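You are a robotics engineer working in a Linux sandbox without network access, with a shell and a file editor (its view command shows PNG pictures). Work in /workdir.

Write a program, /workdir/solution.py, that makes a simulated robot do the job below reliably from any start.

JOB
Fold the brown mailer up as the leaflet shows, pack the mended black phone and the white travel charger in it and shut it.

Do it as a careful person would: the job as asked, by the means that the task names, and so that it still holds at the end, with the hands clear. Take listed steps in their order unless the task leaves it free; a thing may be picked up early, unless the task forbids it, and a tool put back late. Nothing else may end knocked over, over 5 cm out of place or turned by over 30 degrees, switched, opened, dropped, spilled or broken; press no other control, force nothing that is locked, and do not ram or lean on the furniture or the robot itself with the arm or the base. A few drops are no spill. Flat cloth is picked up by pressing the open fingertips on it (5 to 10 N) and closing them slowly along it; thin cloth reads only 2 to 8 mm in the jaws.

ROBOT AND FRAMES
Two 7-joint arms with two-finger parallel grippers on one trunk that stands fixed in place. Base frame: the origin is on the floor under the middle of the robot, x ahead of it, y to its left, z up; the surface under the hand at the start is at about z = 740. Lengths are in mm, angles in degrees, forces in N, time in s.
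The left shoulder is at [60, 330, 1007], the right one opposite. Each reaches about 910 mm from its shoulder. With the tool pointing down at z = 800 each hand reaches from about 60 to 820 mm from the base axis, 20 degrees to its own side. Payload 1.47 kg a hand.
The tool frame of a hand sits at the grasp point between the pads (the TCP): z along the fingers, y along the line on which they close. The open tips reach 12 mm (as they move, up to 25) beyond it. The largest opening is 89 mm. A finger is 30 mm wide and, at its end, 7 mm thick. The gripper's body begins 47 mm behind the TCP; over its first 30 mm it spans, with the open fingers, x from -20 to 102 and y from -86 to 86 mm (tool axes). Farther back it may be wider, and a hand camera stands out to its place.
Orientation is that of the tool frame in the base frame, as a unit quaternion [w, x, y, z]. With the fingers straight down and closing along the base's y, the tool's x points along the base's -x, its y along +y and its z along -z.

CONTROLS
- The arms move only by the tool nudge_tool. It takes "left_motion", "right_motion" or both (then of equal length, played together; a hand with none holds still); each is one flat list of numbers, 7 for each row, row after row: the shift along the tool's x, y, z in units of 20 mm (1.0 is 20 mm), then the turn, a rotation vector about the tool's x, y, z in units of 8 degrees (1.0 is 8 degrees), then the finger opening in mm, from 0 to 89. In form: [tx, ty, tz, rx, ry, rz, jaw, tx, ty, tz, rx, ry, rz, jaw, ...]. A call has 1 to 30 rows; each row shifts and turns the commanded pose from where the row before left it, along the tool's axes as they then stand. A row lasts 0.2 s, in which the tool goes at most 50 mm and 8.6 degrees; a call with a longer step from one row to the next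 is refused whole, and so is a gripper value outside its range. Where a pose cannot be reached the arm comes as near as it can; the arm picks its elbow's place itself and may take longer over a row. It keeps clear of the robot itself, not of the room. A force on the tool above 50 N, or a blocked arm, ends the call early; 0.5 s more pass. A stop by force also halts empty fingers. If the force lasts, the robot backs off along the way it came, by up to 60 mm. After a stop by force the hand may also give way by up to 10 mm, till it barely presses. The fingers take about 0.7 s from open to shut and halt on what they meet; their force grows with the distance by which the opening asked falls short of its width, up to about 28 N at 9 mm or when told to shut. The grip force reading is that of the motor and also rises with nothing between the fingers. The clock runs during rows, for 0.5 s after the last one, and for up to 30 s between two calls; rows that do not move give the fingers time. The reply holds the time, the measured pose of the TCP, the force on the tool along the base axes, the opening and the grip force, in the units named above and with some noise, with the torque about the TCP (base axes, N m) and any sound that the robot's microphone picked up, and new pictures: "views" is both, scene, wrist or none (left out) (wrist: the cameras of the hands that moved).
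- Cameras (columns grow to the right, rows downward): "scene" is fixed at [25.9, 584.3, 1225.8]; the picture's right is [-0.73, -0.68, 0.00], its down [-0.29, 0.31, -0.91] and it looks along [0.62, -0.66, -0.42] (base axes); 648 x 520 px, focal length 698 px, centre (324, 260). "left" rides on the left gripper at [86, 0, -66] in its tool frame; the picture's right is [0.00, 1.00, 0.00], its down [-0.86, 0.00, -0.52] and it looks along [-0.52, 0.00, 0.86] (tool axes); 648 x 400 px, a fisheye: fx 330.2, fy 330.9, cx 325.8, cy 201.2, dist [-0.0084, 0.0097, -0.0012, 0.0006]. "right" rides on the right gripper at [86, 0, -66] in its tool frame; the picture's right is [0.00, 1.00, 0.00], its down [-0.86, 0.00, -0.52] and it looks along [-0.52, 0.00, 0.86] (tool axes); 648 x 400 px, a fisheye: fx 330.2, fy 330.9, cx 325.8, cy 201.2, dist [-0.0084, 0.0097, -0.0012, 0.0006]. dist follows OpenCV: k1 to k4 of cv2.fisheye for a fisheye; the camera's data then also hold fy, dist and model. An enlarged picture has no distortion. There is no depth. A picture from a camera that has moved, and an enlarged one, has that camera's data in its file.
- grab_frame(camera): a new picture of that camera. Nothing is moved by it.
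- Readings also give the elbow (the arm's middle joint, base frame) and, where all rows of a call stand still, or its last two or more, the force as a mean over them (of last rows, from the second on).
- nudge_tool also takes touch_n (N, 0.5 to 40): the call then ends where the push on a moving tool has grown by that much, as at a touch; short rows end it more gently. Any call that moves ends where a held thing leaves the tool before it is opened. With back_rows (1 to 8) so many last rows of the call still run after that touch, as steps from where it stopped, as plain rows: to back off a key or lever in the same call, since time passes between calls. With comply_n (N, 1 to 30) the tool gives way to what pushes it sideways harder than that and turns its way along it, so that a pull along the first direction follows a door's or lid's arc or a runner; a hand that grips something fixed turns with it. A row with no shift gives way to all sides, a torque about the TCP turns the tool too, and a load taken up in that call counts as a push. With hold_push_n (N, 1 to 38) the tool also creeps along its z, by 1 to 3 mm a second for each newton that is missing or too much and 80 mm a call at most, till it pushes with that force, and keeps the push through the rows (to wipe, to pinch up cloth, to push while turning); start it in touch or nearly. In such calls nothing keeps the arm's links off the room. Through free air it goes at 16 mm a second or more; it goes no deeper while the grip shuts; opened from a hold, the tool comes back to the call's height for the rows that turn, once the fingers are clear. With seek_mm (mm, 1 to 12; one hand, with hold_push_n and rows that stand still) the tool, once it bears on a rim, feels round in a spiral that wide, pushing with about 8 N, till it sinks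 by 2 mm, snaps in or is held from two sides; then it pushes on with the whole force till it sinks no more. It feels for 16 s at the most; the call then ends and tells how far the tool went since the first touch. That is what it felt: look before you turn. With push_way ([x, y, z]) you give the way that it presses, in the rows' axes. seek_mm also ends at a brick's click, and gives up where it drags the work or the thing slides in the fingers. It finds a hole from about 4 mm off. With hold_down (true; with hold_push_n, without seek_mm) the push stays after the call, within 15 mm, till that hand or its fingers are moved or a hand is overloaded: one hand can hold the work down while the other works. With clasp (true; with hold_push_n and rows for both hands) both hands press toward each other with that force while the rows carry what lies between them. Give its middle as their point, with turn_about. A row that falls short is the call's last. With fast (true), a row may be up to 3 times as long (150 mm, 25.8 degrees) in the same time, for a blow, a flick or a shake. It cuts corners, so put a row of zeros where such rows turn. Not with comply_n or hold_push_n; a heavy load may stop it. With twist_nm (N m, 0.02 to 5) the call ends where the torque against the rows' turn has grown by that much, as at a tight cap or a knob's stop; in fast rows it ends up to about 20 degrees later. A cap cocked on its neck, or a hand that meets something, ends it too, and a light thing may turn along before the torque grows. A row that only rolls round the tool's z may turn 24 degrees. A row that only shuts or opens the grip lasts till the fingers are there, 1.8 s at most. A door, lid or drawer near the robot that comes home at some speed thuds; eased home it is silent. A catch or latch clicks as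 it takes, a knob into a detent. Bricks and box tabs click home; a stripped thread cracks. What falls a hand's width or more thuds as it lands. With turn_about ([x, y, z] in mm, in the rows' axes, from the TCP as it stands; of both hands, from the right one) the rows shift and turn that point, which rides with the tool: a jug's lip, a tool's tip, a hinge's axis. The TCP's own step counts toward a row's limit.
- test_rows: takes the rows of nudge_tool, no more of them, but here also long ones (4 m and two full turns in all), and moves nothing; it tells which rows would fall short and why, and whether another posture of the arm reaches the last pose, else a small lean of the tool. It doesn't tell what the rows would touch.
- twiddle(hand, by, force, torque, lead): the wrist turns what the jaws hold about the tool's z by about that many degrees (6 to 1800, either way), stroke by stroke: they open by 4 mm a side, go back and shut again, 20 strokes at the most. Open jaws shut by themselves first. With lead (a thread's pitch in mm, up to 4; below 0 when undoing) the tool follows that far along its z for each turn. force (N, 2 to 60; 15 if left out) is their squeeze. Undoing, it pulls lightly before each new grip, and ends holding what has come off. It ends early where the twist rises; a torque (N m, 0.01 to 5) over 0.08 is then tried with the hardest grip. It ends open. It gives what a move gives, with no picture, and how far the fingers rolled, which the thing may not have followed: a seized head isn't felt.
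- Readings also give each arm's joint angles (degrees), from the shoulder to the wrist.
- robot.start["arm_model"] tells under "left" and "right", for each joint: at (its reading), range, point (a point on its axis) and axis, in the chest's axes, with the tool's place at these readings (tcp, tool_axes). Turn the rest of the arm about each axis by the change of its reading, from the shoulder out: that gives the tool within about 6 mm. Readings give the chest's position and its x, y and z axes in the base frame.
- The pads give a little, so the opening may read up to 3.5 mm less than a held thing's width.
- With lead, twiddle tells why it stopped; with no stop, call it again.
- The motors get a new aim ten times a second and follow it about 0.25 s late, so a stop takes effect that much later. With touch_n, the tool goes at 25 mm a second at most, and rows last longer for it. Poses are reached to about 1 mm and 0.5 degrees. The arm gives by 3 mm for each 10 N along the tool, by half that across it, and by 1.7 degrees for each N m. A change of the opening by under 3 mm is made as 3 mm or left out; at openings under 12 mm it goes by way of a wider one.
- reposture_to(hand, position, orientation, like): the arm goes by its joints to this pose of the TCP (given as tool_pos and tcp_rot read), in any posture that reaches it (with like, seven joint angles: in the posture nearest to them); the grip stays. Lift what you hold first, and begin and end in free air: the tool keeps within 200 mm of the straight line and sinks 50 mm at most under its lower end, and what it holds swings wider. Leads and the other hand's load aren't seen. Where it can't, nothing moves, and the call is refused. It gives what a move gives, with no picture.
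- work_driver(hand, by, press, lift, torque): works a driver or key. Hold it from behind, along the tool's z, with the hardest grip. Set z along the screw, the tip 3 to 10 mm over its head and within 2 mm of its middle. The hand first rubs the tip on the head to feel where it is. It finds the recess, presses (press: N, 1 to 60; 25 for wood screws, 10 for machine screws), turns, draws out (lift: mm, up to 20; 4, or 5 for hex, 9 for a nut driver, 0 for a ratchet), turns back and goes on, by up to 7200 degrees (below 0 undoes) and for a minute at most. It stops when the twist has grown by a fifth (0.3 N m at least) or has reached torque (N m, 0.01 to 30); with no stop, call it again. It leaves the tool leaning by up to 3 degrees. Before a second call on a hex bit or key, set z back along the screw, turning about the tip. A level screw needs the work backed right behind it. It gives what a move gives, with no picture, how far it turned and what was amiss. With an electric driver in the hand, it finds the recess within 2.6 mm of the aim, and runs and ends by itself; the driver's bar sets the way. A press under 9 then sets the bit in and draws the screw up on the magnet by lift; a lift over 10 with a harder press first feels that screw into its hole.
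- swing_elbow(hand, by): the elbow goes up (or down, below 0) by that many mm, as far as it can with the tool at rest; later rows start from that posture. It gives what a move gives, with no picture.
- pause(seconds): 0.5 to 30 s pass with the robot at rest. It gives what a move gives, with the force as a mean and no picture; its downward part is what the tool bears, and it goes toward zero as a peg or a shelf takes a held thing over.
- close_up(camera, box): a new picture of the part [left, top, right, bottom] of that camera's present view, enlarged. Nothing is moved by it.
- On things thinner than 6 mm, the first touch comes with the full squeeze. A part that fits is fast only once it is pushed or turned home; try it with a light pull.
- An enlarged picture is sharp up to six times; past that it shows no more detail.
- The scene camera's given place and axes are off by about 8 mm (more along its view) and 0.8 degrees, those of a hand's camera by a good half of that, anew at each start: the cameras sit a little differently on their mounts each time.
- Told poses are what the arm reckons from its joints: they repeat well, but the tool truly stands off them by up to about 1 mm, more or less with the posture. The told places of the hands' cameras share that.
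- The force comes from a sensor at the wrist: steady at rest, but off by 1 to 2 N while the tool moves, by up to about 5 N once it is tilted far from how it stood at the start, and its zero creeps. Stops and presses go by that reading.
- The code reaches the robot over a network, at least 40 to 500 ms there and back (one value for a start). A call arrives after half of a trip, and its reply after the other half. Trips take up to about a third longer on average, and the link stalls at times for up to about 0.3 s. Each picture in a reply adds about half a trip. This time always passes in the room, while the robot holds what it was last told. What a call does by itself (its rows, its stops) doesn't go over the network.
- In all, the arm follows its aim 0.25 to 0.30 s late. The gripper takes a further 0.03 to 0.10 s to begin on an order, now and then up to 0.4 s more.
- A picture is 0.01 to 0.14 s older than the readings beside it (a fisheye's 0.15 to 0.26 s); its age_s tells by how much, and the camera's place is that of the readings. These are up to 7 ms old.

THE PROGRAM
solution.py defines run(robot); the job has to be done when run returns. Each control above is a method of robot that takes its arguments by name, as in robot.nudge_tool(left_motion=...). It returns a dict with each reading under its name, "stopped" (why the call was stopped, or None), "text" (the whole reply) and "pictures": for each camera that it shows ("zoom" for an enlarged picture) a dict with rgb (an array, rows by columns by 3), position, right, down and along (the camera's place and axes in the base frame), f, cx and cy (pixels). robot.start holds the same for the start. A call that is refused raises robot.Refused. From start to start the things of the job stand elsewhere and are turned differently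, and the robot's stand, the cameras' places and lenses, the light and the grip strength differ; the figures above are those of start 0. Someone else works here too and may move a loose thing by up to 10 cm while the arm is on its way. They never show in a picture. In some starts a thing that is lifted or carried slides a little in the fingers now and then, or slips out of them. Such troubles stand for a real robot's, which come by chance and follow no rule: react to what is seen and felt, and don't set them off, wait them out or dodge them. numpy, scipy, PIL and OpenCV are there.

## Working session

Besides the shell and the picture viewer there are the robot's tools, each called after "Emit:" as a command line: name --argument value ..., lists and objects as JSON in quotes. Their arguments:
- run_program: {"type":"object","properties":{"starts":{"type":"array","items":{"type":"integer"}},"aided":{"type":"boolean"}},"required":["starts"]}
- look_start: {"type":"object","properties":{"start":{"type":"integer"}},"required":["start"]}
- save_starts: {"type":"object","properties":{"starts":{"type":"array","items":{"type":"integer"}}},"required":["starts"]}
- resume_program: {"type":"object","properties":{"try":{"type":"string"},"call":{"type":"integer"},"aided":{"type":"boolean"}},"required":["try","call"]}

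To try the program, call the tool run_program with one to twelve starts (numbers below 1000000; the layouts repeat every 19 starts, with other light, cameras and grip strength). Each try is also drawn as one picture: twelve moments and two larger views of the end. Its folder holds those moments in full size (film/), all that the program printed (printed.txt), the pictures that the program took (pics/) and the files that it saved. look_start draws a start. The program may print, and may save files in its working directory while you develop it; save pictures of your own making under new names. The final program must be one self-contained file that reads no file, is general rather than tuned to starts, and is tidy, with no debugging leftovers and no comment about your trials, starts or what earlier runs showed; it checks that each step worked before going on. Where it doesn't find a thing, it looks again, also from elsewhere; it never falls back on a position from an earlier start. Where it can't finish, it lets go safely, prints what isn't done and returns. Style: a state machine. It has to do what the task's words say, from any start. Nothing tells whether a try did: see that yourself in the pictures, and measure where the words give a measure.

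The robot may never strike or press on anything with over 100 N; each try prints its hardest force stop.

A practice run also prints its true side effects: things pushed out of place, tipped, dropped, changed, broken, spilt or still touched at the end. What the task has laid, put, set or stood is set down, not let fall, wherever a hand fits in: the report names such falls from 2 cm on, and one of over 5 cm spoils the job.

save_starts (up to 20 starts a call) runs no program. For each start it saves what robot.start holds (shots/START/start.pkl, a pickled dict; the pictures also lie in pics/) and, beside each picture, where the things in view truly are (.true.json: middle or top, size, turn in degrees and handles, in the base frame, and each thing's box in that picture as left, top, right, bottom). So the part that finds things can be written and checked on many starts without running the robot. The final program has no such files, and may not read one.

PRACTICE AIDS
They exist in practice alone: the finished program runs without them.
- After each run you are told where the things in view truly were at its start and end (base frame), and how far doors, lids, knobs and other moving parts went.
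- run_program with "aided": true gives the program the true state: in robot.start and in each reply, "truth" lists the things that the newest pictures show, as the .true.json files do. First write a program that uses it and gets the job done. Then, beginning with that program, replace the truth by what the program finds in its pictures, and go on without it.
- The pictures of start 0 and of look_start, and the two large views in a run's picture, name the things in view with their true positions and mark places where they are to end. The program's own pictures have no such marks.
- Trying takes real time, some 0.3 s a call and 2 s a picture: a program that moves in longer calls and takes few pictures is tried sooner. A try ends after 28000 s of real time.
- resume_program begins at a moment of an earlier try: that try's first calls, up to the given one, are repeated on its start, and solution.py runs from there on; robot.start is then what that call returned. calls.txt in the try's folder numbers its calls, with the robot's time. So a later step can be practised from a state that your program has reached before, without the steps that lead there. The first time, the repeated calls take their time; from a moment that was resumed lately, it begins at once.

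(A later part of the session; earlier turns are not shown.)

```bash
cd /workdir/dev && ls && cat mk.sh && wc -l core.py sight.py track.py steps.py && cat /tmp/x2.py && cat mkres.py
```

```text
aid.py
clr.py
core.py
dbg.py
geo.py
kin.py
load.py
mk.sh
mkres.py
mock.py
old
sight.py
steps.py
sub.py
track.py
xlib.py
#!/bin/bash
# mk.sh final | mk.sh dev [extra.py]
cd /workdir/dev
if [ "$1" = final ]; then cat core.py sight.py track.py steps.py > /workdir/solution.py; else cat core.py sight.py track.py steps.py dbg.py aid.py $2 > /workdir/solution.py; fi
python3 -m py_compile /workdir/solution.py
  312 core.py
  232 sight.py
  136 track.py
  650 steps.py
 1330 total
def run(robot):
    J = resumed(robot); self = J
    H, B, lid = self.H, self.box, self.angle["lid"]
    def show(tag):
        _note(None, robot.grab_frame(camera='left')); T = true_angles(); F = true_frame()
        print(tag, 'lid', T['lid'], 'tuck', T['tuck'], 'box', J.box.local(F.o)[:2], 'tip', J.box.local(H.read('right').tip), 'F', H.force('right') @ B.M, H.width('right'))
    def astride(angle, lag, r, jaw):
        tilt = rot(X, angle - lag)
        return B.pose(on_lid(angle, 0, 99.5 - r, -1.5), tilt @ -Z, -X, jaw, side=tilt @ Y, by=jaw / 2)
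    if OLD:
        near = astride(lid, 0, 6, 50).shifted(B.way(12 * rot(X, lid) @ Y))
        self.move(left=self.perch("left", out=250), right=near.shifted(-46 * near.R[:, 2]))
        H.go("right", near, step=12)
        H.go("right", *[astride(*row) for row in ((lid, 0, 19, 36), *SHUTTING[1:7], (68, 32, 34, 36))], step=6, spin=4); show('68')
        H.go("right", *[astride(*row) for row in ((73, 46, 32, 50), (80, 65, 28, 55), (88, 83, 24, 55))], step=6, spin=4); show('88')
        H.touch("right", -12 * Z, newtons=10); show('press')
        H.lift({"right": 60 * Z}); show('lift')
        J.hoped, J.feared = {"lid": 91, "tuck": 89}, {"lid": 51, "tuck": 180}; J.stand_back(); print(LINE); LINE.clear()
    go = H.go
    def traced(h, *a, **k):
        r = go(h, *a, **k); show('go'); return r
    H.go = traced
    for _ in range(2):
        if J.angle['lid'] < 85: J.shut_lid()
# mkres.py run look -> python text that rebuilds the Job's state after that look
import sys,pickle,numpy as np
d=pickle.load(open(f'/workdir/runs/{sys.argv[1]}/look{int(sys.argv[2]):02d}.pkl','rb'))
T=d['truth']; things={n:[(t['centre'],t['yaw']) for k,t in T.items() if n in k][0] for n in ('phone','charger')}
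print(f'''
def resumed(robot, packed=("phone", "charger"), holder=None, holds=None):
    robot.start["arm_model"] = MODEL; robot.start.setdefault("chest position", [0, 0, 1007])
    _note(None, robot.start); J = Job(Proxy(robot))
    J.box = Frame({[float(x) for x in d['guess'][0]]}, {float(d['guess'][1])}); J.angle = { {k:float(v) for k,v in d['est'].items()} }
    J.edge = {float(d['edge'])}; J.packed = set(packed); J.holder, J.holds = holder, holds
    J.sight.mount = {{h: np.array(m) for h, m in { {h:[float(x) for x in m] for h,m in d['mount'].items()} }.items()}}
    J.things = {{n: (Frame((*c[:2], TABLE), y + (90 if n == "phone" else 90)), THINGS[n][1]) for n, (c, y) in {things}.items()}}
    return J
''')
print('''
def carry_on(J):
    global Job
    J.survey = lambda: None; Job = lambda robot: J; _run(None)
''')
```

```bash
cd /workdir/dev && cat steps.py
```

```text
FOUND, SURE = 0.042, 0.06  # how well the edges agree if the mailer is found, and if no wider search is needed
LID = -12.0  # the lid's angle while its flaps are creased
FLOORS = {"phone": 3, "charger": 19}  # the height on which each thing lies in the mailer
# Rolling a side wall's lining in: where the inner finger is across the mailer, its height, the lean, the opening.
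ROLLING = ((140, 85, 25, 50), (95, 100, 25, 50), (65, 92, 25, 50), (48, 68, 25, 48), (48, 46, 12, 43), (58, 28, 0, 33),
           (60, 12, 0, 31))
# Creasing a flap of the lid: the front finger ahead of the lid and beyond the hinge, and the opening.
CREASE = ((-22, 66, 46), (-22, 42, 46), (20, 36, 48), (34, 18, 52), (38, -4, 52), (35, -18, 42), (26, -29, 30),
          (15, -34, 18), (38, 10, 52), (38, 70, 52))
# Shutting: the lid's angle, how far the hand lags behind it, how deep the rear finger is down the lid, the opening.
SHUTTING = np.array([(-40, 0, 19, 36), (5, 0, 19, 36), (20, 0, 19, 36), (30, 8, 24, 36), (40, 15, 28, 36), (48, 20, 30, 36),
                     (55, 25, 32, 36), (68, 36, 34, 36), (73, 57, 33, 36), (79, 79, 32, 42), (88, 96, 32, 42)])
# The same for setting the fingers astride the lid, and how far the rear one stays off it.
ASTRIDE = np.array([(0, 0, 6, 50, 12), (50, 45, 35, 60, 3), (70, 56, 33, 46, 3), (88, 96, 32, 46, 3)])


def on_arc(angle, r, off=0.0, u=0.0):
    """The point r from a flap's hinge with the flap at this angle, `off` beneath its middle plane."""
    return vec(u, r * cosd(angle) + off * sind(angle), 1.5 + r * sind(angle) - off * cosd(angle))


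def pad(F, at, tilt, jaw=40):
    """An open hand outside a flap, leaning outwards, with the edge of its outer pad at `at`."""
    return F.pose(at, lean(tilt, Y), X, jaw, side=Y, by=jaw / 2)


def on_lid(angle, u, s, d=0.0):
    """The point s along the lid and d under it, with the lid this far shut."""
    return vec(u, 51.5, 62.5) + rot(X, angle) @ vec(0, -d, s)


def between(a, b, steps):
    """Frames on the way from a to b."""
    return [Frame(a.o + (b.o - a.o) * k, a.yaw + (b.yaw - a.yaw) * k) for k in np.arange(1, steps + 1) / steps]


class Job:
    """What is known of the scene, and one method for each state of the work."""

    def __init__(self, robot):
        self.robot, self.H = robot, Hands(robot)
        self.sight = Sight()
        self.plan = Plan((150, -750), (950, 750), 3)
        self.box = Frame((500, 0, TABLE), 0)
        self.angle, self.hoped, self.feared = dict.fromkeys(PANELS, 0.0), {}, {}
        self.things, self.packed = dict.fromkeys(THINGS), set()
        self.holder = self.holds = self.edge = self.bare = None

    def next_state(self):
        """The first piece of work that the mailer, as last seen, still needs."""
        if self.edge is None:
            return "survey"
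        a = self.angle

        def short_of(least, *flaps):
            return min(a[flap] for flap in flaps) < least

        def astray(goal):
            return np.linalg.norm(self.box.o - goal.o) > 25 or abs(wrap(self.box.yaw - goal.yaw)) > 8

        flat, open_front, open_lid = a["back"] < 30, a["front"] < 45, a["lid"] < 15
        needs = {
            "clear_area": short_of(82, "left wall", "right wall") and any(map(self.in_the_way, THINGS)),
            "drag_blank": flat and astray(self.swing_frame(0)) and astray(self.drag_frame()) and not self.forks_fit(),
            "turn_blank": flat and astray(self.swing_frame(0)),
            "raise_tuck": flat and short_of(14, "tuck"),
            "back_wall": open_front and short_of(66, "back"),
            "front_wall": short_of(70, "front"),
            "place_box": open_lid and astray(self.box_frame()),
            "right_ears": a["right wall"] < 45 and short_of(72, "right back ear", "right front ear"),
            "left_ears": a["left wall"] < 45 and short_of(72, "left back ear", "left front ear"),
            "left_wall": short_of(82, "left wall") or short_of(60, "left lining"),
            "right_wall": short_of(82, "right wall") or short_of(60, "right lining"),
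            "pack_phone": "phone" not in self.packed,
            "pack_charger": "charger" not in self.packed,
            "right_wing": open_lid and a["left wing"] < 45 and short_of(78, "right wing"),
            "tuck_flap": open_lid and a["left wing"] < 45 and short_of(78, "tuck"),
            "left_wing": open_lid and short_of(78, "left wing"),
            "shut_lid": short_of(85, "lid") or short_of(70, "tuck"),
        }
        return next((state for state, needed in needs.items() if needed), "done")

    # Looking and getting about

    def move(self, **goals):
        standing = max(self.angle["back"], self.hoped.get("back", 0)) > 30
        self.H.travel(goals, TABLE + (245 if standing else 130), self.box.o[1])

    def perch(self, h, cam=X, out=150):
        """The pose from which a hand looks at the mailer."""
        at = vec(min(self.box.o[0] + 60 * cam[0], 600), self.box.o[1] + out * SIGN[h], TABLE + 250)
        return Pose(at, tool_axes(-Z, cam), 14)

    def picture(self, h):
        return View(self.robot.grab_frame(camera=h)["pictures"][h], h, self.H.read(h), self.H.read(OTHER[h]))

    def look(self, *hands):
        """Finds the mailer and its flaps' angles, whether or not the last step did what was hoped."""
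        views = [self.picture(h) for h in hands]
        match = Match(self.sight, views)
        beliefs = [{**self.angle, **self.hoped}] + [{**self.angle, **self.feared}] * bool(self.hoped)
        doubtful = [name for name in self.hoped if not name.endswith(("ridge", "lining"))]
        box, angle, agreement = match.fit(self.box, beliefs, doubtful, False)
        if agreement < SURE and len(views) > 1:
            flat = beliefs[0]["back"] < 30
            start = self.sight.search_flat(views) if flat else self.box
            box, angle, agreement = max((box, angle, agreement), match.fit(start, beliefs, doubtful, not flat), key=lambda fit: fit[2])
        if agreement < FOUND:
            raise Trouble("the mailer cannot be made out")
        # A hand that holds the mailer tells its place better than the cameras do.
        if not self.holder or np.linalg.norm(box.o - self.box.o) > 5 or abs(box.yaw - self.box.yaw) > 2.5:
            self.box = box
        self.angle, self.hoped, self.feared = angle, {}, {}
        if len(views) > 1:
            self.watch_things(views)

    def watch_things(self, views):
        """Notes which things have come into the mailer, and where the others lie."""
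        for name, floor in FLOORS.items():
            if name not in self.packed and min(self.angle["left wall"], self.angle["right wall"]) > 45:
                plan = Plan(self.box.o[:2] - 120, self.box.o[:2] + 120, 2)
                inside = (np.abs(self.box.local(plan.at(0))[..., :2]) < (60, 35)).all(-1)
                if self.sight.thing(views, name, plan, inside, floor):
                    self.packed.add(name)
            if name not in self.packed and self.things[name]:
                last = self.things[name][0].o[:2]
                self.things[name] = self.sight.thing(views, name, Plan(last - 180, last + 180, 3), least=0.65) or self.things[name]

    def stand_back(self):
        """Lets go of the mailer and looks at it with both hands, from a second side if need be."""
        self.let_go()
        self.move(left=self.perch("left"), right=self.perch("right"))
        try:
            self.look(*HANDS)
        except Trouble:
            self.move(left=self.perch("left", Y, 180), right=self.perch("right", -Y, 180))
            self.look(*HANDS)

    def check_with(self, h):
        self.move(**{h: self.perch(h)})
        self.look(h)

    def pinch_pose(self, B, h, v, z, jaw):
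        return B.mirrored(SIGN[h]).pose((0, v - 51.5, z), lean(12, X), X).opened(jaw)

    def pinch(self, h, out=150):
        """Has a hand hold the mailer down by its front wall, while the other waits this far out."""
        H, other = self.H, OTHER[h]
        self.let_go()
        self.move(**{other: self.perch(other, out=out), h: self.perch(h, SIGN[h] * Y)})
        self.look(*HANDS)
        z, under_tuck = 36 if self.packed else 28, self.angle["tuck"] > 50
        way = [self.pinch_pose(self.box, h, *at, 44) for at in ((-70 if under_tuck else -8, 80), (-8, 80), (-8, z), (0, z))]
        self.move(**{h: way[0]})
        self.holder, self.holds = h, "wall"
        H.go(h, *way[1:], step=20)
        if not 0.8 < H.grip(h, 0) < 6:
            raise Trouble("the fingers missed the front wall")
        H.touch(h, -6 * Z, step=1, newtons=4)

    def hold_wall(self, h):
        if (self.holder, self.holds) != (h, "wall"):
            self.pinch(h)
            self.look(OTHER[h])

    def hold_lid(self):
        """Has the left hand hold the lid from the side, leaning a little back."""
        if self.holds == "lid":
            return
        if self.holder:
            self.stand_back()
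        L = rot(X, LID)
        clamp = self.box.pose(on_lid(LID, 63, 58), L @ lean(75, X), -L @ Z).opened(70)
        self.move(left=clamp.shifted(-90 * clamp.R[:, 2]))
        self.holder, self.holds = "left", "lid"
        self.H.go("left", clamp, step=20)
        if not 0.8 < self.H.grip("left", 0) < 6:
            raise Trouble("the fingers missed the lid")
        self.angle["lid"] = LID
        self.look("right")

    def let_go(self):
        H, h, holds = self.H, self.holder, self.holds
        self.holder = self.holds = None
        if h:
            H.grip(h, 44)
            at, ahead = H.aim[h], self.box.way(-Y)
            if holds == "lid":
                H.go(h, at.shifted(-90 * at.R[:, 2]))
            else:
                H.go(h, *[at.shifted(v * ahead + z * Z) for v, z in ((6, 0), (6, 56), (60, 60))], step=25)

    def come_clear(self):
        """Sets down what a hand carries, and takes the hands off whatever they touch."""
        H, carrier = self.H, self.H.laden
        H.laden = None
        for h in HANDS:
            H.sync(h)
        if carrier and H.width(carrier) > 10:
            H.touch(carrier, (TABLE - H.aim[carrier].tip[2]) * Z, step=4)
            H.grip(carrier, H.width(carrier) + 8)
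        for h in HANDS:
            if h != self.holder and H.aim[h].tip[2] < TABLE + 200:
                H.lift({h: -30 * H.aim[h].R[:, 2] + 5 * Z})
        self.let_go()

    def recover(self):
        self.come_clear()
        if self.edge is not None:
            self.stand_back()

    def land(self, h, pose, newtons, **options):
        """Sets the fingertips down at the pose and presses."""
        H = self.H
        H.go(h, pose.shifted(7 * Z))
        if not H.touch(h, -16 * Z, step=2.5):
            raise Trouble("the fingers met nothing")
        H.push(h, -Z, newtons, [H.aim[h]] * (3 if newtons < 8 else 6), **options)

    def prise(self, h, F, length, u, newtons=9, angle=48):
        """Pushes on the edge of a flat flap and takes it up by friction, so that it stays a little raised."""
        H = self.H
        for _ in range(3):
            H.go(h, pad(F, (u, length + 7, 7), 9))
            free = H.force(h)
            self.land(h, pad(F, (u, length + 7, 0), 9), 3)
            ahead = 7.0
            for _ in range(10):
                H.shift(h, F.way(-ahead * Y), step=2)
                _, back, up = (H.force(h) - free) @ F.M
                missing = newtons - back + 0.3 * max(up, 0)
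                if missing < 1.5:
                    break
                ahead = min(3.0, missing / 2)
            origin = H.aim[h].shifted(-F.way(on_arc(0, length)))
            arc = [origin.shifted(F.way(on_arc(a, length - a / 30))) for a in np.arange(3, angle + 3, 3)]
            H.play({h: arc[:8]})
            held = (H.force(h) - free) @ F.way(unit(on_arc(22, 1e3))) > 0.35 * newtons
            if held:
                H.play({h: arc[8:]})
            H.lift({h: F.way((0, 40, 8))})
            if held:
                return
        raise Trouble("the flap's edge slips off the finger")

    # The flat blank

    def survey(self):
        """Finds the blank, the things and the table's front edge, and learns how the cameras sit."""
        views = [self.picture(h) for h in HANDS]
        for cams in ((Y, -Y), (X, X)):
            self.H.travel({h: self.perch(h, cam) for h, cam in zip(HANDS, cams)}, TABLE + 245, self.box.o[1])
            views += [self.picture(h) for h in HANDS]
        self.box, count = self.sight.calibrate(views, self.sight.search_flat(views))
        if count < 400:
            self.box = Frame(np.clip(self.box.o, (420, -120, 0), (560, 120, TABLE)), 0)
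            raise Trouble("the blank cannot be made out")
        self.bare = self.sight.bare(views, self.plan)
        fronts = self.plan.xy[self.bare.argmax(0), 0, 0][self.bare.any(0) & (np.abs(self.plan.xy[0, :, 1] + 100) < 350)]
        self.edge = max(fronts, key=lambda x: (np.abs(fronts - x) < 4).sum())
        self.things = {name: self.sight.thing(views, name, self.plan, ndimage.binary_fill_holes(self.bare)) for name in THINGS}

    def swing_frame(self, yaw, u=103):
        """Where the blank should lie at this yaw, for both wings to be on the table and in reach."""
        near = u * abs(cosd(yaw)) + (163 if sind(yaw) > 0 else 77) * sind(yaw)
        x = max(np.clip(480, self.edge + 112, self.edge + 175), self.edge + 9 + near)
        aside = 22 + max(0, x - 480) * (2 if cosd(yaw) < 0 else 0.4)
        return Frame(vec(x, -aside * cosd(yaw), TABLE) - rot(Z, yaw) @ (42 * Y), yaw)

    def drag_frame(self):
        return self.swing_frame(self.box.yaw, 135)

    def swing_path(self):
        yaw = wrap(self.box.yaw)
        start = Frame(self.box.o, yaw)
        path = [self.swing_frame(a) for a in np.linspace(yaw, 0, int(abs(yaw) / 3) + 2)]
        return between(start, path[0], int(np.linalg.norm(path[0].o - start.o) / 10) + 1) + path[1:]

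    def box_frame(self):
        """Where the mailer is finished: with the lid towards the robot."""
        return Frame((np.clip(470, self.edge + 76, self.edge + 210), 30, TABLE), 90)

    def work_area(self):
        """The cells that the mailer and the fingers will pass over."""
        def rect(u, v0, v1):
            return [(-u, v0), (u, v0), (u, v1), (-u, v1)]

        flat, last = self.swing_frame(0), self.box_frame()
        shapes = [(last, rect(290, -125, 125))]
        if self.angle["front"] < 30:
            shapes.append((flat, rect(60, -235, 380)))
        if self.angle["back"] < 30:
            frames = [self.box, *between(self.box, self.drag_frame(), 20), *self.swing_path()]
            shapes += [(F, r) for F in frames for r in (rect(218, -53, 53), rect(132, -113, 113), rect(150, 105, 220), rect(75, 200, 268))]
        shapes += [(F, r) for F in between(flat, last, 20) for r in (rect(218, -53, 53), rect(132, -75, 75))]
        area = np.zeros(self.plan.shape, np.uint8)
        for F, corners in shapes:
            cv2.fillConvexPoly(area, self.plan.index(F.world(np.c_[corners, np.zeros(4)]))[:, ::-1].copy(), 1)
< truncated lines 301-315 >
...ast = [self.things[name][0].o] if self.things[name] else []
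        for spot in last + [vec(self.edge + 180, y, TABLE) for y in (-330, 330, -80, 80)]:
            h = self.hand_for(spot)
            at = vec(min(spot[0], 600), spot[1] - 50 * SIGN[h], TABLE + 250)
            self.move(**{h: Pose(at, tool_axes(-Z, -SIGN[h] * Y), 89), OTHER[h]: self.perch(OTHER[h], out=330)})
            seen = self.glance(h, name, spot, 220)
            if seen:
                return seen
        raise Trouble(f"the {name} is nowhere to be seen")

    def hover(self, name):
        """Brings a hand right over a thing, and returns the hand."""
        seen = self.things[name]
        for _ in range(4):
            T, width = self.things[name] = seen or self.seek(name)
            h = self.hand_for(T.o)
            self.move(**{h: self.grasp_pose(h, T, width, 75, 89)})
            seen = self.glance(h, name, T.o, 130)
            if seen and np.linalg.norm(seen[0].o - T.o) < 15:
                self.things[name] = seen
                return h
        raise Trouble(f"the {name} cannot be made out")

    def take(self, h, name):
        H, (T, width) = self.H, self.things[name]
        H.go(h, self.grasp_pose(h, T, width, 36, width + 30))
        if H.go(h, self.grasp_pose(h, T, width, 7, width + 30), step=5, touch_n=5):
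            raise Trouble(f"the fingers met the {name} from above")
        if abs(H.grip(h, 0) - width) > 5:
            H.grip(h, width + 30)
            raise Trouble(f"the fingers missed the {name}")
        H.laden = h

    def room(self, name):
        """How clear of the work area the thing would be with its middle at each cell."""
        (T, width), length = self.things[name], THINGS[name][0] + 20
        clear = self.plan.distance(self.work_area())
        body = np.array([(u, v, 0) for u in np.linspace(-length, length, 5) / 2 for v in (-width / 2, width / 2)])
        return np.min([np.roll(clear, self.plan.index(T.o) - cell, (0, 1)) for cell in self.plan.index(T.world(body))], 0)

    def in_the_way(self, name):
        return not self.things[name] or self.room(name)[tuple(self.plan.index(self.things[name][0].o))] < 6

    def clear_area(self):
        """Moves a thing that is in the way to the nearest free place."""
        H, name = self.H, next(filter(self.in_the_way, THINGS))
        self.let_go()
        h = self.hover(name)
        T, width = self.things[name]
        if self.in_the_way(name):
            away = np.linalg.norm(self.plan.xy - T.o[:2], axis=-1)
            free = self.plan.distance(~ndimage.binary_fill_holes(self.bare))
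            lacking = (20 - self.room(name), (115 - free) / 4, 30 - spare_reach(h, self.plan.at(TABLE + 25)), self.plan.xy[..., 0] - self.edge - 370)
            cost = away + 20 * np.maximum(lacking, 0).sum(0)
            shift = vec(*self.plan.xy[np.unravel_index(cost.argmin(), cost.shape)] - T.o[:2], 0)
            self.take(h, name)
            H.go(h, H.aim[h].shifted(12 * Z), H.aim[h].shifted(12 * Z + shift), step=20)
            H.touch(h, -20 * Z)
            H.laden = None
            H.grip(h, width + 25)
            H.lift({h: 80 * Z})
            self.things[name] = Frame(T.o + shift, T.yaw), width
        self.stand_back()

    def fork(self, F, h, u, z, side):
        """An open hand astride a wing of the lid."""
        return F.pose((side * SIGN[h] * (u + 15), 162.3, z), -Z, -side * SIGN[h] * X, 72)

    def forks_fit(self):
        B = self.box
        side = 1 if sind(B.yaw) > 0 else -1
        poses = {h: self.fork(B, h, 120, 0, side) for h in HANDS}
        pads = [p.p + p.R @ (15, y, 0) for p in poses.values() for y in (-43, 43)]
        return min(spare_reach(h, p.p) for h, p in poses.items()) > 0 and min(p[0] for p in pads) > self.edge + 5

    def drag_blank(self):
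        """Draws the blank nearer under a fingertip, which slides on it for part of the way."""
        H, B = self.H, self.box
        h = "left" if B.o[1] > 0 else "right"
        shift = self.drag_frame().o - B.o
        shift *= min(1.5, 100 / np.linalg.norm(shift))
        spot = Pose(B.world((0, 30, 3 + tip_reach(0))) - 0.2 * shift, tool_axes(-Z, X), 0)
        self.move(**{h: spot.shifted(30 * Z), OTHER[h]: self.perch(OTHER[h], out=330)})
        self.land(h, spot, 6)
        H.push(h, -Z, 6, H.path(h, [H.aim[h].shifted(shift)], step=5))
        H.lift({h: 30 * Z})
        self.stand_back()

    def turn_blank(self):
        H, B = self.H, self.box
        side = 1 if sind(B.yaw) > 0 else -1
        H.travel({h: self.fork(B, h, 120, 9, side) for h in HANDS}, TABLE + 120, B.world((0, 160, 0))[1])
        z = {}
        for h in HANDS:
            H.touch(h, -16 * Z)
            z[h] = min(0, B.local(H.aim[h].tip)[2]) - 1.2
        H.go_both({h: [self.fork(B, h, u, z[h], side) for u in (120, 103)] for h in HANDS}, step=8)
        path = self.swing_path()
        H.play({h: [self.fork(F, h, 103, z[h], side) for F in path] for h in HANDS})
        H.go_both({h: [self.fork(path[-1], h, 108, height, side) for height in (10, 40)] for h in HANDS})
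        self.box = path[-1]
        self.stand_back()

    # Back and front walls

    def raise_tuck(self):
        H, B = self.H, self.box
        tuck = Frame(B.world((0, 212, 0)), B.yaw)
        H.travel({"left": pad(tuck, (0, 64, 40), 9), "right": B.pose((0, 150, 40), lean(35, -Y), X)}, TABLE + 100, B.world((0, 120, 0))[1])
        self.land("right", B.pose((0, 150, 5), lean(35, -Y), X), 18, hold_down=True)
        self.hoped = {"tuck": 27}
        self.prise("left", tuck, 56, 0, 8, angle=60)
        H.lift({"right": 30 * Z})
        self.look("left")

    def back_wall(self):
        H, B = self.H, self.box
        H.travel({"left": B.pose((0, 310, 50), lean(9, Y), X), "right": B.pose((0, -28, 50), lean(35, -Y), X)},
                 TABLE + (50 if self.angle["back"] < 10 else 245), B.world((0, 120, 0))[1])
        H.go_both({"left": [B.pose((0, 290, 30), lean(38, Y), X)], "right": [B.pose((0, -28, 40), lean(55, -Y), X)]})
        self.land("right", B.pose((0, -28, 9), lean(55, -Y), X), 20, hold_down=True)
        F = Frame(B.world((0, 51.5, 0)), B.yaw)

        def at(a, r, tilt, off=5):
            return F.pose(on_arc(a, r, off), lean(tilt, Y), X)

        H.go("left", at(2, 235, 38, 2), at(2, 207, 38, 2), step=12)
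        self.hoped = {"back": 90, "lid": LID, "left back ear": -28, "right back ear": -28}
        H.go("left", *[at(a, np.interp(a, (0, 50), (207, 190)), 38) for a in range(8, 105, 8)], step=25)
        H.go("left", at(100, 48, 35), step=20)
        arc = [at(a, 48, np.interp(a, (100, 140), (35, 15)), 3) for a in range(85, 166, 10)]
        H.go("left", *arc[2:], step=10)
        H.wait(10)
        H.go("left", *arc[::-1], F.pose((0, 80, 70), lean(35, Y), X), step=15)
        H.lift({"right": 40 * Z + B.way(-40 * Y)})
        self.stand_back()

    def front_wall(self):
        H, B = self.H, self.box
        F = Frame(B.world((0, -51.5, 0)), B.yaw + 180, -1)
        self.move(right=pad(F, (-25, 110, 60), 9), left=B.pose((-20, -16, 30), lean(28, -X), -X))
        self.land("left", B.pose((-20, 19, 10), lean(28, -X), -X), 22, hold_down=True)
        self.angle["back"], self.hoped = 80, {"front": 86, "left front ear": -10, "right front ear": -10}
        if self.angle["front"] < 12:
            self.prise("right", F, 61, -26)

        def at(a, r, tilt):
            return pad(F, on_arc(a, r, 1.5, 35), tilt)

        H.go("right", at(6, 75, 30), at(6, 55, 30), step=12)
        arc = [at(a, np.interp(a, (6, 70), (55, 48)), np.interp(a, (80, 140), (30, 20))) for a in range(12, 163, 10)]
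        H.go("right", *arc, step=10)
        H.wait(10)
        H.go("right", *arc[::-1][:9], arc[6].shifted(60 * Z), step=15)
        H.lift({"left": 240 * Z})
        self.stand_back()

    def place_box(self):
        """Slides the mailer by its front wall to where it is finished."""
        H, goal = self.H, self.box_frame()
        self.pinch("left", out=260)
        B, z = Frame(self.box.o, goal.yaw - wrap(goal.yaw - self.box.yaw)), 36 if self.packed else 28
        H.play({"left": [self.pinch_pose(F, "left", 0, z, 0) for F in between(B, goal, int(abs(goal.yaw - B.yaw) / 5) + 10)]})
        self.box = goal
        H.touch("left", -6 * Z, step=1, newtons=4)
        self.check_with("right")

    # Ears and side walls

    def ears(self, h):
        self.hold_wall(OTHER[h])
        H, S = self.H, self.box.mirrored(SIGN[h])

        def at(u, v, z=17):
            return S.pose((u, v, z), lean(55, X), -Y)

        def behind(u, v):
            return S.pose((u, v, 42), lean(60, (1, 0.3, 0)), -Y)

        self.move(**{h: at(180, -100, 80)})
        self.angle["back"], self.hoped = 89, {h + " back ear": 88, h + " front ear": 88}
        for w, far in ((-1, 94), (1, 108)):
            sweep = [at(u, v * w) for u, v in ((118, far), (122, 55), (113, 32), (98, 15), (80, 12), (57, 20))]
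            H.go(h, at(175, far * w, 40), sweep[0], step=30)
            H.go(h, *sweep[1:], step=10)
            H.wait(3)
            H.go(h, sweep[4], at(100, 30 * w), at(175, 30 * w, 40), step=14)
        H.go(h, behind(175, 95), behind(70, 95), step=30)
        H.go(h, behind(70, 66), step=8)
        H.wait(3)
        H.go(h, behind(70, 90), behind(175, 95), at(185, 0, 60), step=30)
        self.check_with(h)

    def side_wall(self, h):
        self.hold_wall(OTHER[h])
        H, S = self.H, self.box.mirrored(SIGN[h])
        top, F = (Frame(S.world((u, 0, 0)), S.yaw - 90 * SIGN[h], SIGN[h]) for u in (153, 88.3))
        self.move(**{h: pad(top, (25, 70, 40), 9)})
        self.angle.update({"back": 90, "front": 90, h + " back ear": 89, h + " front ear": 89})
        self.hoped = {h + " wall": 90, h + " ridge": 90, h + " lining": 90}
        if max(self.angle[name] for name in self.hoped) < 12:
            self.prise(h, top, 62, 25, newtons=7, angle=50)

        def at(v, z, tilt=30):
            return pad(F, (0, v, z), tilt)

        def inner(u, z, tilt, jaw):
            return S.pose((u, 0, z), lean(tilt, X), -Y, jaw, side=-X, by=jaw / 2)

        H.go(h, at(150, 6), at(120, 6), step=12)
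        H.go(h, *[at(*on_arc(a, np.interp(a, (5, 60), (120, 108)), 1.5)[1:]) for a in range(10, 111, 10)], step=20)
        H.go(h, at(0, 110), at(60, 125), at(110, 125, 25), inner(185, 110, 25, 50), inner(180, 72, 25, 50), step=20)
        clicks = H.clicks
        for _ in range(2):
            H.go(h, *[inner(*row) for row in ROLLING], step=10)
            H.go(h, *[inner(u, 11, 0, 88 - u) for u in (64, 68, 72, 76, 80, 84, 84, 84)])
            H.grip(h, 24)
            H.lift({h: 66 * Z})
            H.go(h, S.pose((84, 0, 75), -Z, -Y, 0), S.pose((84, 0, 70), -Z, -Y, 0))
            H.touch(h, -16 * Z, step=2, newtons=12)
            H.lift({h: 40 * Z + S.way(30 * X - 20 * Y)})
            if H.clicks > clicks:
                break
        self.check_with(h)

    def right_ears(self):
        self.ears("right")

    def left_ears(self):
        self.ears("left")

    def right_wall(self):
        self.side_wall("right")

    def left_wall(self):
        self.side_wall("left")

    # Packing

    def pack(self, name):
        H, floor = self.H, FLOORS[name]
        if self.holder:
            self.stand_back()
        h = self.hover(name)
        self.take(h, name)
        width, S = self.things[name][1], self.box.mirrored(SIGN[h])

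        def over(u, v, z, tilt=0):
            return S.pose((u, v, z), lean(tilt, -Y), X, width).opened(0)

        beside = over(260, -15, 20)
        H.go(h, H.aim[h].shifted(13 * Z), beside, over(200, -15, 20), over(190, -15, 88), step=25)
        self.look(OTHER[h])
        S = self.box.mirrored(SIGN[h])
        H.go_both({OTHER[h]: [self.perch(OTHER[h], out=250)], h: [over(190, -15, 88)]})
        H.go(h, over(0, -15, 88), over(0, -3, 75, 6), over(0, -3, floor + 35, 6), step=20)
        H.touch(h, -34 * Z, newtons=3)
        H.laden = None
        H.grip(h, H.width(h) + 7)
        jaw = H.aim[h].jaw
        H.go(h, over(0, -3, 75, 6).opened(jaw), over(0, -25, 110).opened(jaw), over(150, -40, 130).opened(jaw), step=15)
        self.stand_back()

    def pack_phone(self):
        self.pack("phone")

    def pack_charger(self):
        self.pack("charger")

    # The lid

    def crease(self, h, flap, F, hinge, outward, along, cam):
        """Folds a flap of the standing lid forwards with one finger, and squeezes it against the lid."""
        H, lid = self.H, self.angle["lid"]
        L = rot(X, lid)
        poses = [F.pose(on_lid(lid, *hinge) + L @ (outward * out - Y * (ahead - jaw / 2)), L @ along, L @ cam, jaw)
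                 for ahead, out, jaw in CREASE]
        self.move(**{h: poses[0]})
        self.hoped = {flap: 89}
        H.go(h, *poses[1:8], step=10)
        H.wait(3)
        H.go(h, poses[6], poses[5], *poses[8:], step=14)
        self.check_with(h)

    def right_wing(self):
        self.hold_lid()
        self.crease("right", "right wing", self.box.mirrored(-1), (77, 46), X, lean(75, X), -Z)

    def tuck_flap(self):
        self.hold_lid()
        self.crease("right", "tuck", self.box, (10, 99.5), Z, -Z, -X)

    def left_wing(self):
        self.hold_wall("right")
        self.crease("left", "left wing", self.box, (77, 46), X, lean(75, X), -Z)

    def shut_lid(self):
        """Takes the lid's top between open fingers: one draws it down, the other steers the tuck flap in."""
        if self.holder:
            self.stand_back()
        H, B, lid = self.H, self.box, self.angle["lid"]

        def astride(angle, lag, r, jaw, off=0):
            tilt = rot(X, angle - lag)
            return B.pose(on_lid(angle, 0, 99.5 - r, -1.5 - off), tilt @ -Z, -X, jaw, side=tilt @ Y, by=jaw / 2)

        near, first = (astride(lid, *[np.interp(lid, rows[:, 0], c) for c in rows.T[1:]]) for rows in (ASTRIDE, SHUTTING))
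        self.move(left=self.perch("left", out=250), right=near.shifted(-46 * near.R[:, 2]))
        self.hoped, self.feared = {"lid": 91, "tuck": 89}, {"lid": 51, "tuck": 180}
        H.go("right", near, step=12)
        H.go("right", first, step=6, spin=4)
        H.go("right", first, *[astride(*row) for row in SHUTTING if row[0] > lid + 3], step=6, spin=4)
        H.touch("right", -12 * Z, newtons=10)
        H.lift({"right": 60 * Z})
        self.stand_back()


def run(robot):
    job, tries, state = Job(robot), Counter(), "survey"
    while state != "done" and tries[state] < 5:
        tries[state] += 1
        try:
            getattr(job, state)()
            tries["recover"] = 0
            state = job.next_state()
        except Trouble as trouble:
            print(f"{state}: {trouble}")
            state = "recover"
    if state == "done":
        print("The mailer is folded, packed and shut.")
        return
    try:
        job.come_clear()
    except Trouble as trouble:
        print(f"letting go: {trouble}")
    print(f"Not done: {job.next_state().replace('_', ' ')}, and the steps after it.")
```

```bash
cd /workdir/dev && sed -n 298,318p steps.py; cat core.py
```

```text
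        area = np.zeros(self.plan.shape, np.uint8)
        for F, corners in shapes:
            cv2.fillConvexPoly(area, self.plan.index(F.world(np.c_[corners, np.zeros(4)]))[:, ::-1].copy(), 1)
        return area > 0

    def hand_for(self, point):
        return "left" if point[1] > self.box.o[1] else "right"

    def grasp_pose(self, h, T, width, z, jaw):
        cam = X if T.way(X) @ rot(Z, 40 * SIGN[h])[:, 0] > 0 else -X
        return T.pose((0, 0, z), -Z, cam, width).opened(jaw)

    def glance(self, h, name, around, radius):
        return self.sight.thing([self.picture(h)], name, Plan(around[:2] - radius, around[:2] + radius, 1.5))

    def seek(self, name):
        """Looks for a thing from above where it was last seen, then from other places."""
        last = [self.things[name][0].o] if self.things[name] else []
        for spot in last + [vec(self.edge + 180, y, TABLE) for y in (-330, 330, -80, 80)]:
            h = self.hand_for(spot)
            at = vec(min(spot[0], 600), spot[1] - 50 * SIGN[h], TABLE + 250)
import re
from collections import Counter

import cv2
import numpy as np
from scipy import ndimage
from scipy.optimize import least_squares
from scipy.spatial import cKDTree
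from scipy.spatial.transform import Rotation

X, Y, Z = np.eye(3)
TABLE = 740.0
HANDS = ("left", "right")
SIGN = {"left": 1, "right": -1}
OTHER = {"left": "right", "right": "left"}
SHOULDER = {"left": (60, 330, 1007), "right": (60, -330, 1007)}


class Trouble(Exception):
    """A step did not work."""


def vec(*a):
    return np.array(a, float)


def unit(v):
    v = np.asarray(v, float)
    return v / np.linalg.norm(v)


def sind(a):
    return np.sin(np.radians(a))


def cosd(a):
    return np.cos(np.radians(a))


def wrap(a):
    return (a + 180.0) % 360.0 - 180.0


def rot(axis, deg):
    return Rotation.from_rotvec(unit(axis) * np.radians(deg)).as_matrix()


def rotvec(R):
    return Rotation.from_matrix(R).as_rotvec()


def turn(v):
    return Rotation.from_rotvec(v).as_matrix()


def tool_axes(along, cam):
    """Tool orientation with the fingers along `along` and the camera towards `cam`."""
    z = unit(along)
    x = unit(cam - z * (cam @ z))
    return np.column_stack([x, np.cross(z, x), z])


def lean(deg, toward):
    """Direction of the fingers of a downward hand whose wrist leans towards `toward`."""
    return -(sind(deg) * unit(toward) + cosd(deg) * Z)


def tip_reach(jaw):
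    """How far the fingertips stand beyond the TCP at this opening."""
    return np.sqrt(55.0 ** 2 - (jaw / 2 - 9.0) ** 2) - 29.9


def spare_reach(h, p, along=-Z):
    """How much farther an arm could stretch with its TCP at p and its fingers along this way."""
    wrist = p - 247 * along - SHOULDER[h]
    axial = wrist @ along
    return 642 - np.hypot(np.sqrt((wrist ** 2).sum(-1) - axial ** 2) - 76, axial)


def within_reach(h, pose):
    """The pose, drawn towards the shoulder as far as need be."""
    return pose.shifted(min(0, spare_reach(h, pose.p, pose.R[:, 2])) * unit((pose.p - SHOULDER[h]) * (1, 1, 0)))


class Pose:
    """A hand's TCP, orientation and opening."""

    def __init__(self, p, R, jaw):
        self.p, self.R, self.jaw = np.array(p, float), R, float(jaw)

    @property
    def tip(self):
        return self.p + self.R[:, 2] * tip_reach(self.jaw)

    def shifted(self, d):
        return Pose(self.p + d, self.R, self.jaw)

    def opened(self, jaw):
        return Pose(self.p, self.R, jaw)


class Frame:
    """The mailer's floor: u across, v from the front wall to the lid, z up from the table."""

    def __init__(self, o, yaw, mirror=1):
        self.o, self.yaw, self.mirror = np.array(o, float), yaw, mirror
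        self.M = rot(Z, yaw) @ np.diag([mirror, 1.0, 1.0])

    def mirrored(self, mirror):
        return Frame(self.o, self.yaw, mirror)

    def world(self, p):
        return self.o + np.asarray(p, float) @ self.M.T

    def local(self, p):
        return (np.asarray(p, float) - self.o) @ self.M

    def way(self, d):
        return self.M @ np.asarray(d, float)

    def pose(self, at, along, cam, jaw=0, side=None, by=0.0):
        """Pose with the fingertips' middle at `at`, or the point `by` mm towards `side` of it."""
        R = tool_axes(self.way(along), self.way(cam))
        p = self.world(at) - R[:, 2] * tip_reach(jaw)
        if side is not None:
            s = self.way(side)
            p = p - by * unit(s - R[:, 2] * (s @ R[:, 2]))
        return Pose(p, R, jaw)


class Arm:
    """An arm's kinematics, used to find the posture with the elbow on top, clear of walls."""

    def __init__(self, start, h):
        model, chest = start["arm_model"][h], np.array(start["chest position"])
        self.at, self.axis = np.array(model["at"]), [unit(a) for a in model["axis"]]
        self.point, self.tcp = np.array(model["point"]) + chest, np.array(model["tcp"]) + chest
        self.R = Rotation.from_matrix(np.array(model["tool_axes"]).T).as_matrix()

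    def forward(self, q):
        R, t, points, axes = np.eye(3), np.zeros(3), [], []
        for angle, point, axis in zip(q - self.at, self.point, self.axis):
            points.append(R @ point + t)
            axes.append(R @ axis)
            R = R @ rot(axis, angle)
            t = points[-1] - R @ point
        return R @ self.tcp + t, R @ self.R, np.array(points), np.array(axes)

    def posture(self, pose):
        reach = pose.p - 250 * pose.R[:, 2] - self.point[0]
        q = vec(self.axis[0][2] * np.degrees(np.arctan2(reach[1], reach[0])), 20, 0, 110, 0, 50, 0)
        free = [0, 1, 3, 4, 5, 6]
        for i in range(60):
            p, R, points, axes = self.forward(q)
            if i == 0:
                q[6] = np.degrees(np.arctan2(pose.R[:, 0] @ np.cross(axes[6], R[:, 0]), pose.R[:, 0] @ R[:, 0]))
                continue
            error = np.r_[(pose.p - p) / 300, rotvec(pose.R @ R.T)]
            J = np.vstack([np.cross(axes, p - points).T / 300, axes.T])[:, free]
            dq = J.T @ np.linalg.solve(J @ J.T + 1e-3 * np.eye(6), error)
            q[free] += np.degrees(dq) * min(1, 0.3 / max(np.abs(dq).max(), 1e-9))
        return np.clip(wrap(q), -174, 174)


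class Hands:
    """Turns paths of poses into rows and keeps track of both hands."""

    def __init__(self, robot):
        self.robot = robot
        self.reply = robot.start
        self.laden, self.clicks = None, 0
        self.arms = {h: Arm(robot.start, h) for h in HANDS}
        self.aim = {h: self.read(h) for h in HANDS}
        for a in self.aim.values():
            a.jaw = min(89.0, round(a.jaw))

    def call(self, control, **arguments):
        try:
            self.reply = getattr(self.robot, control)(**arguments)
        except self.robot.Refused as refusal:
            raise Trouble(str(refusal)) from None
        self.clicks += "click" in self.reply["text"]

    def read(self, h):
        w, x, y, z = self.reply[h + "_tcp_rot"]
        return Pose(self.reply[h + "_tool_pos"], Rotation.from_quat([x, y, z, w]).as_matrix(),
                    self.reply[h + "_width"])

    def force(self, h):
        return np.array(self.reply.get(h + "_mean force") or self.reply[h + "_force"], float)

    def width(self, h):
        return self.reply[h + "_width"]

    def sync(self, h):
        self.aim[h] = self.read(h).opened(self.aim[h].jaw)

    def rows(self, h, path):
        at, out = self.aim[h], []
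        for to in path:
            out += [*(at.R.T @ (to.p - at.p) / 20), *(np.degrees(rotvec(at.R.T @ to.R)) / 8), to.jaw]
            at = to
        return [round(float(v), 5) for v in out]

    def play(self, paths, **options):
        """Runs the paths, one pose a row; returns True if a touch ended them."""
        n = max(len(p) for p in paths.values())
        paths = {h: list(p) + [p[-1]] * (n - len(p)) for h, p in paths.items()}
        for i in range(0, n, 30):
            part = {h: p[i:i + 30] for h, p in paths.items()}
            extra = {k: v for k, v in options.items() if k != "views" or i + 30 >= n}
            self.call("nudge_tool", **{h + "_motion": self.rows(h, p) for h, p in part.items()}, **extra)
            stopped, text = self.reply["stopped"], self.reply["text"]
            short = "out of reach" in text
            for h, p in part.items():
                self.aim[h] = p[-1]
                if stopped or short or "hold_push_n" in options:
                    self.sync(h)
            if stopped and "left the tool" in stopped and not self.laden:
                done = i + int(re.search(r"row (\d+)", text).group(1)) - 1
                return self.go_both({h: p[min(done, n - 1):] for h, p in paths.items()}, **options)
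            if short or (stopped and "as much as was asked" not in stopped):
                raise Trouble(stopped or "a pose is out of reach")
            if stopped:
                return True
        return False

    def path(self, h, goals, step=40.0, spin=8.0, start=None):
        """Rows through the goals: the fingertips go straight, and the wrist turns the way its joint allows."""
        at, out = start or self.aim[h], []
        for to in goals:
            (t0, a0), (t1, a1) = self.split(h, at.R), self.split(h, to.R)
            if np.linalg.norm(rotvec(at.R.T @ to.R)) < 0.6:
                a1 = a0 + wrap(a1 - a0)
            angle = np.hypot(np.degrees(np.linalg.norm(t1 - t0)), a1 - a0)
            n = int(max(1, np.ceil(np.linalg.norm(to.p - at.p) / step), np.ceil(1.1 * angle / spin)))
            p0, p1 = at.p + at.R[:, 2] * 20, to.p + to.R[:, 2] * 20
            for k in np.arange(1, n + 1) / n:
                R = turn(t0 + (t1 - t0) * k) @ rot(Z, a0 + (a1 - a0) * k) @ np.diag([1.0, -1.0, -1.0])
                out.append(Pose(p0 + (p1 - p0) * k - R[:, 2] * 20, R, to.jaw))
            at = to
        return out

    @staticmethod
    def split(h, R):
        """An orientation as a lean and a heading of the camera; the heading never passes the own shoulder."""
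        axis = np.cross(-Z, R[:, 2])
        size = np.linalg.norm(axis)
        tilt = axis / max(size, 1e-9) * np.arctan2(size, -R[2, 2])
        x = turn(-tilt) @ R[:, 0]
        return tilt, wrap(np.degrees(np.arctan2(x[1], x[0])) + 40 * SIGN[h]) - 40 * SIGN[h]

    def go(self, h, *goals, step=40.0, spin=8.0, **options):
        return self.play({h: self.path(h, goals, step, spin)}, **options)

    def go_both(self, goals, step=40.0, spin=8.0, **options):
        """Both hands go through their goals, leg by leg in step."""
        paths = {h: [] for h in goals}
        for leg in zip(*goals.values()):
            parts = {h: self.path(h, [to], step, spin, paths[h][-1] if paths[h] else None) for h, to in zip(goals, leg)}
            n = max(len(p) for p in parts.values())
            for h, p in parts.items():
                paths[h] += p + [p[-1]] * (n - len(p))
        return self.play(paths, **options)

    def reposture(self, h, to):
        """Goes by the joints to a pose in free air, and ends with the elbow on top."""
        x, y, z, w = Rotation.from_matrix(to.R).as_quat()
        self.call("reposture_to", hand=h, position=to.p.round(2).tolist(), orientation=[w, x, y, z],
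                  like=self.arms[h].posture(to).round(1).tolist())
        self.sync(h)
        if self.reply["stopped"]:
            raise Trouble(self.reply["stopped"])

    def travel(self, goals, height, middle):
        """Takes hands over `height` to their goals; each turns its wrist on its own side of y = middle."""
        def raised(h, pose):
            return within_reach(h, pose.shifted(Z * max(0, height - pose.tip[2])))

        def aside(h, pose):
            return pose.shifted(Y * SIGN[h] * max(0, 150 - SIGN[h] * (pose.p[1] - middle)))

        turning = [h for h, to in goals.items() if np.linalg.norm(rotvec(self.aim[h].R.T @ to.R)) > 0.4]
        if turning:
            self.go_both({h: [raised(h, self.aim[h]), aside(h, raised(h, self.aim[h]))] for h in goals}, step=46)
            for h in turning:
                self.reposture(h, aside(h, raised(h, goals[h])))
        self.go_both({h: [raised(h, self.aim[h]), raised(h, to), to] for h, to in goals.items()}, step=46)

    def shift(self, h, d, **options):
        return self.go(h, self.aim[h].shifted(np.asarray(d, float)), **options)

    def grip(self, h, jaw):
        self.play({h: [self.aim[h].opened(jaw)]})
        return self.width(h)

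    def touch(self, h, d, step=2.0, newtons=3.0):
        """Moves by d at most; True if the hand met something on the way."""
        return self.shift(h, d, step=step, touch_n=newtons)

    def push(self, h, way, newtons, path, **options):
        way = [round(float(c), 4) for c in self.aim[h].R.T @ unit(way)]
        self.play({h: path}, hold_push_n=newtons, push_way=way, **options)

    def lift(self, ways):
        """Takes hands straight off what they touch."""
        self.go_both({h: [within_reach(h, self.aim[h].shifted(d))] for h, d in ways.items()})
        for h in ways:
            self.sync(h)

    def wait(self, seconds):
        self.call("pause", seconds=seconds)
```

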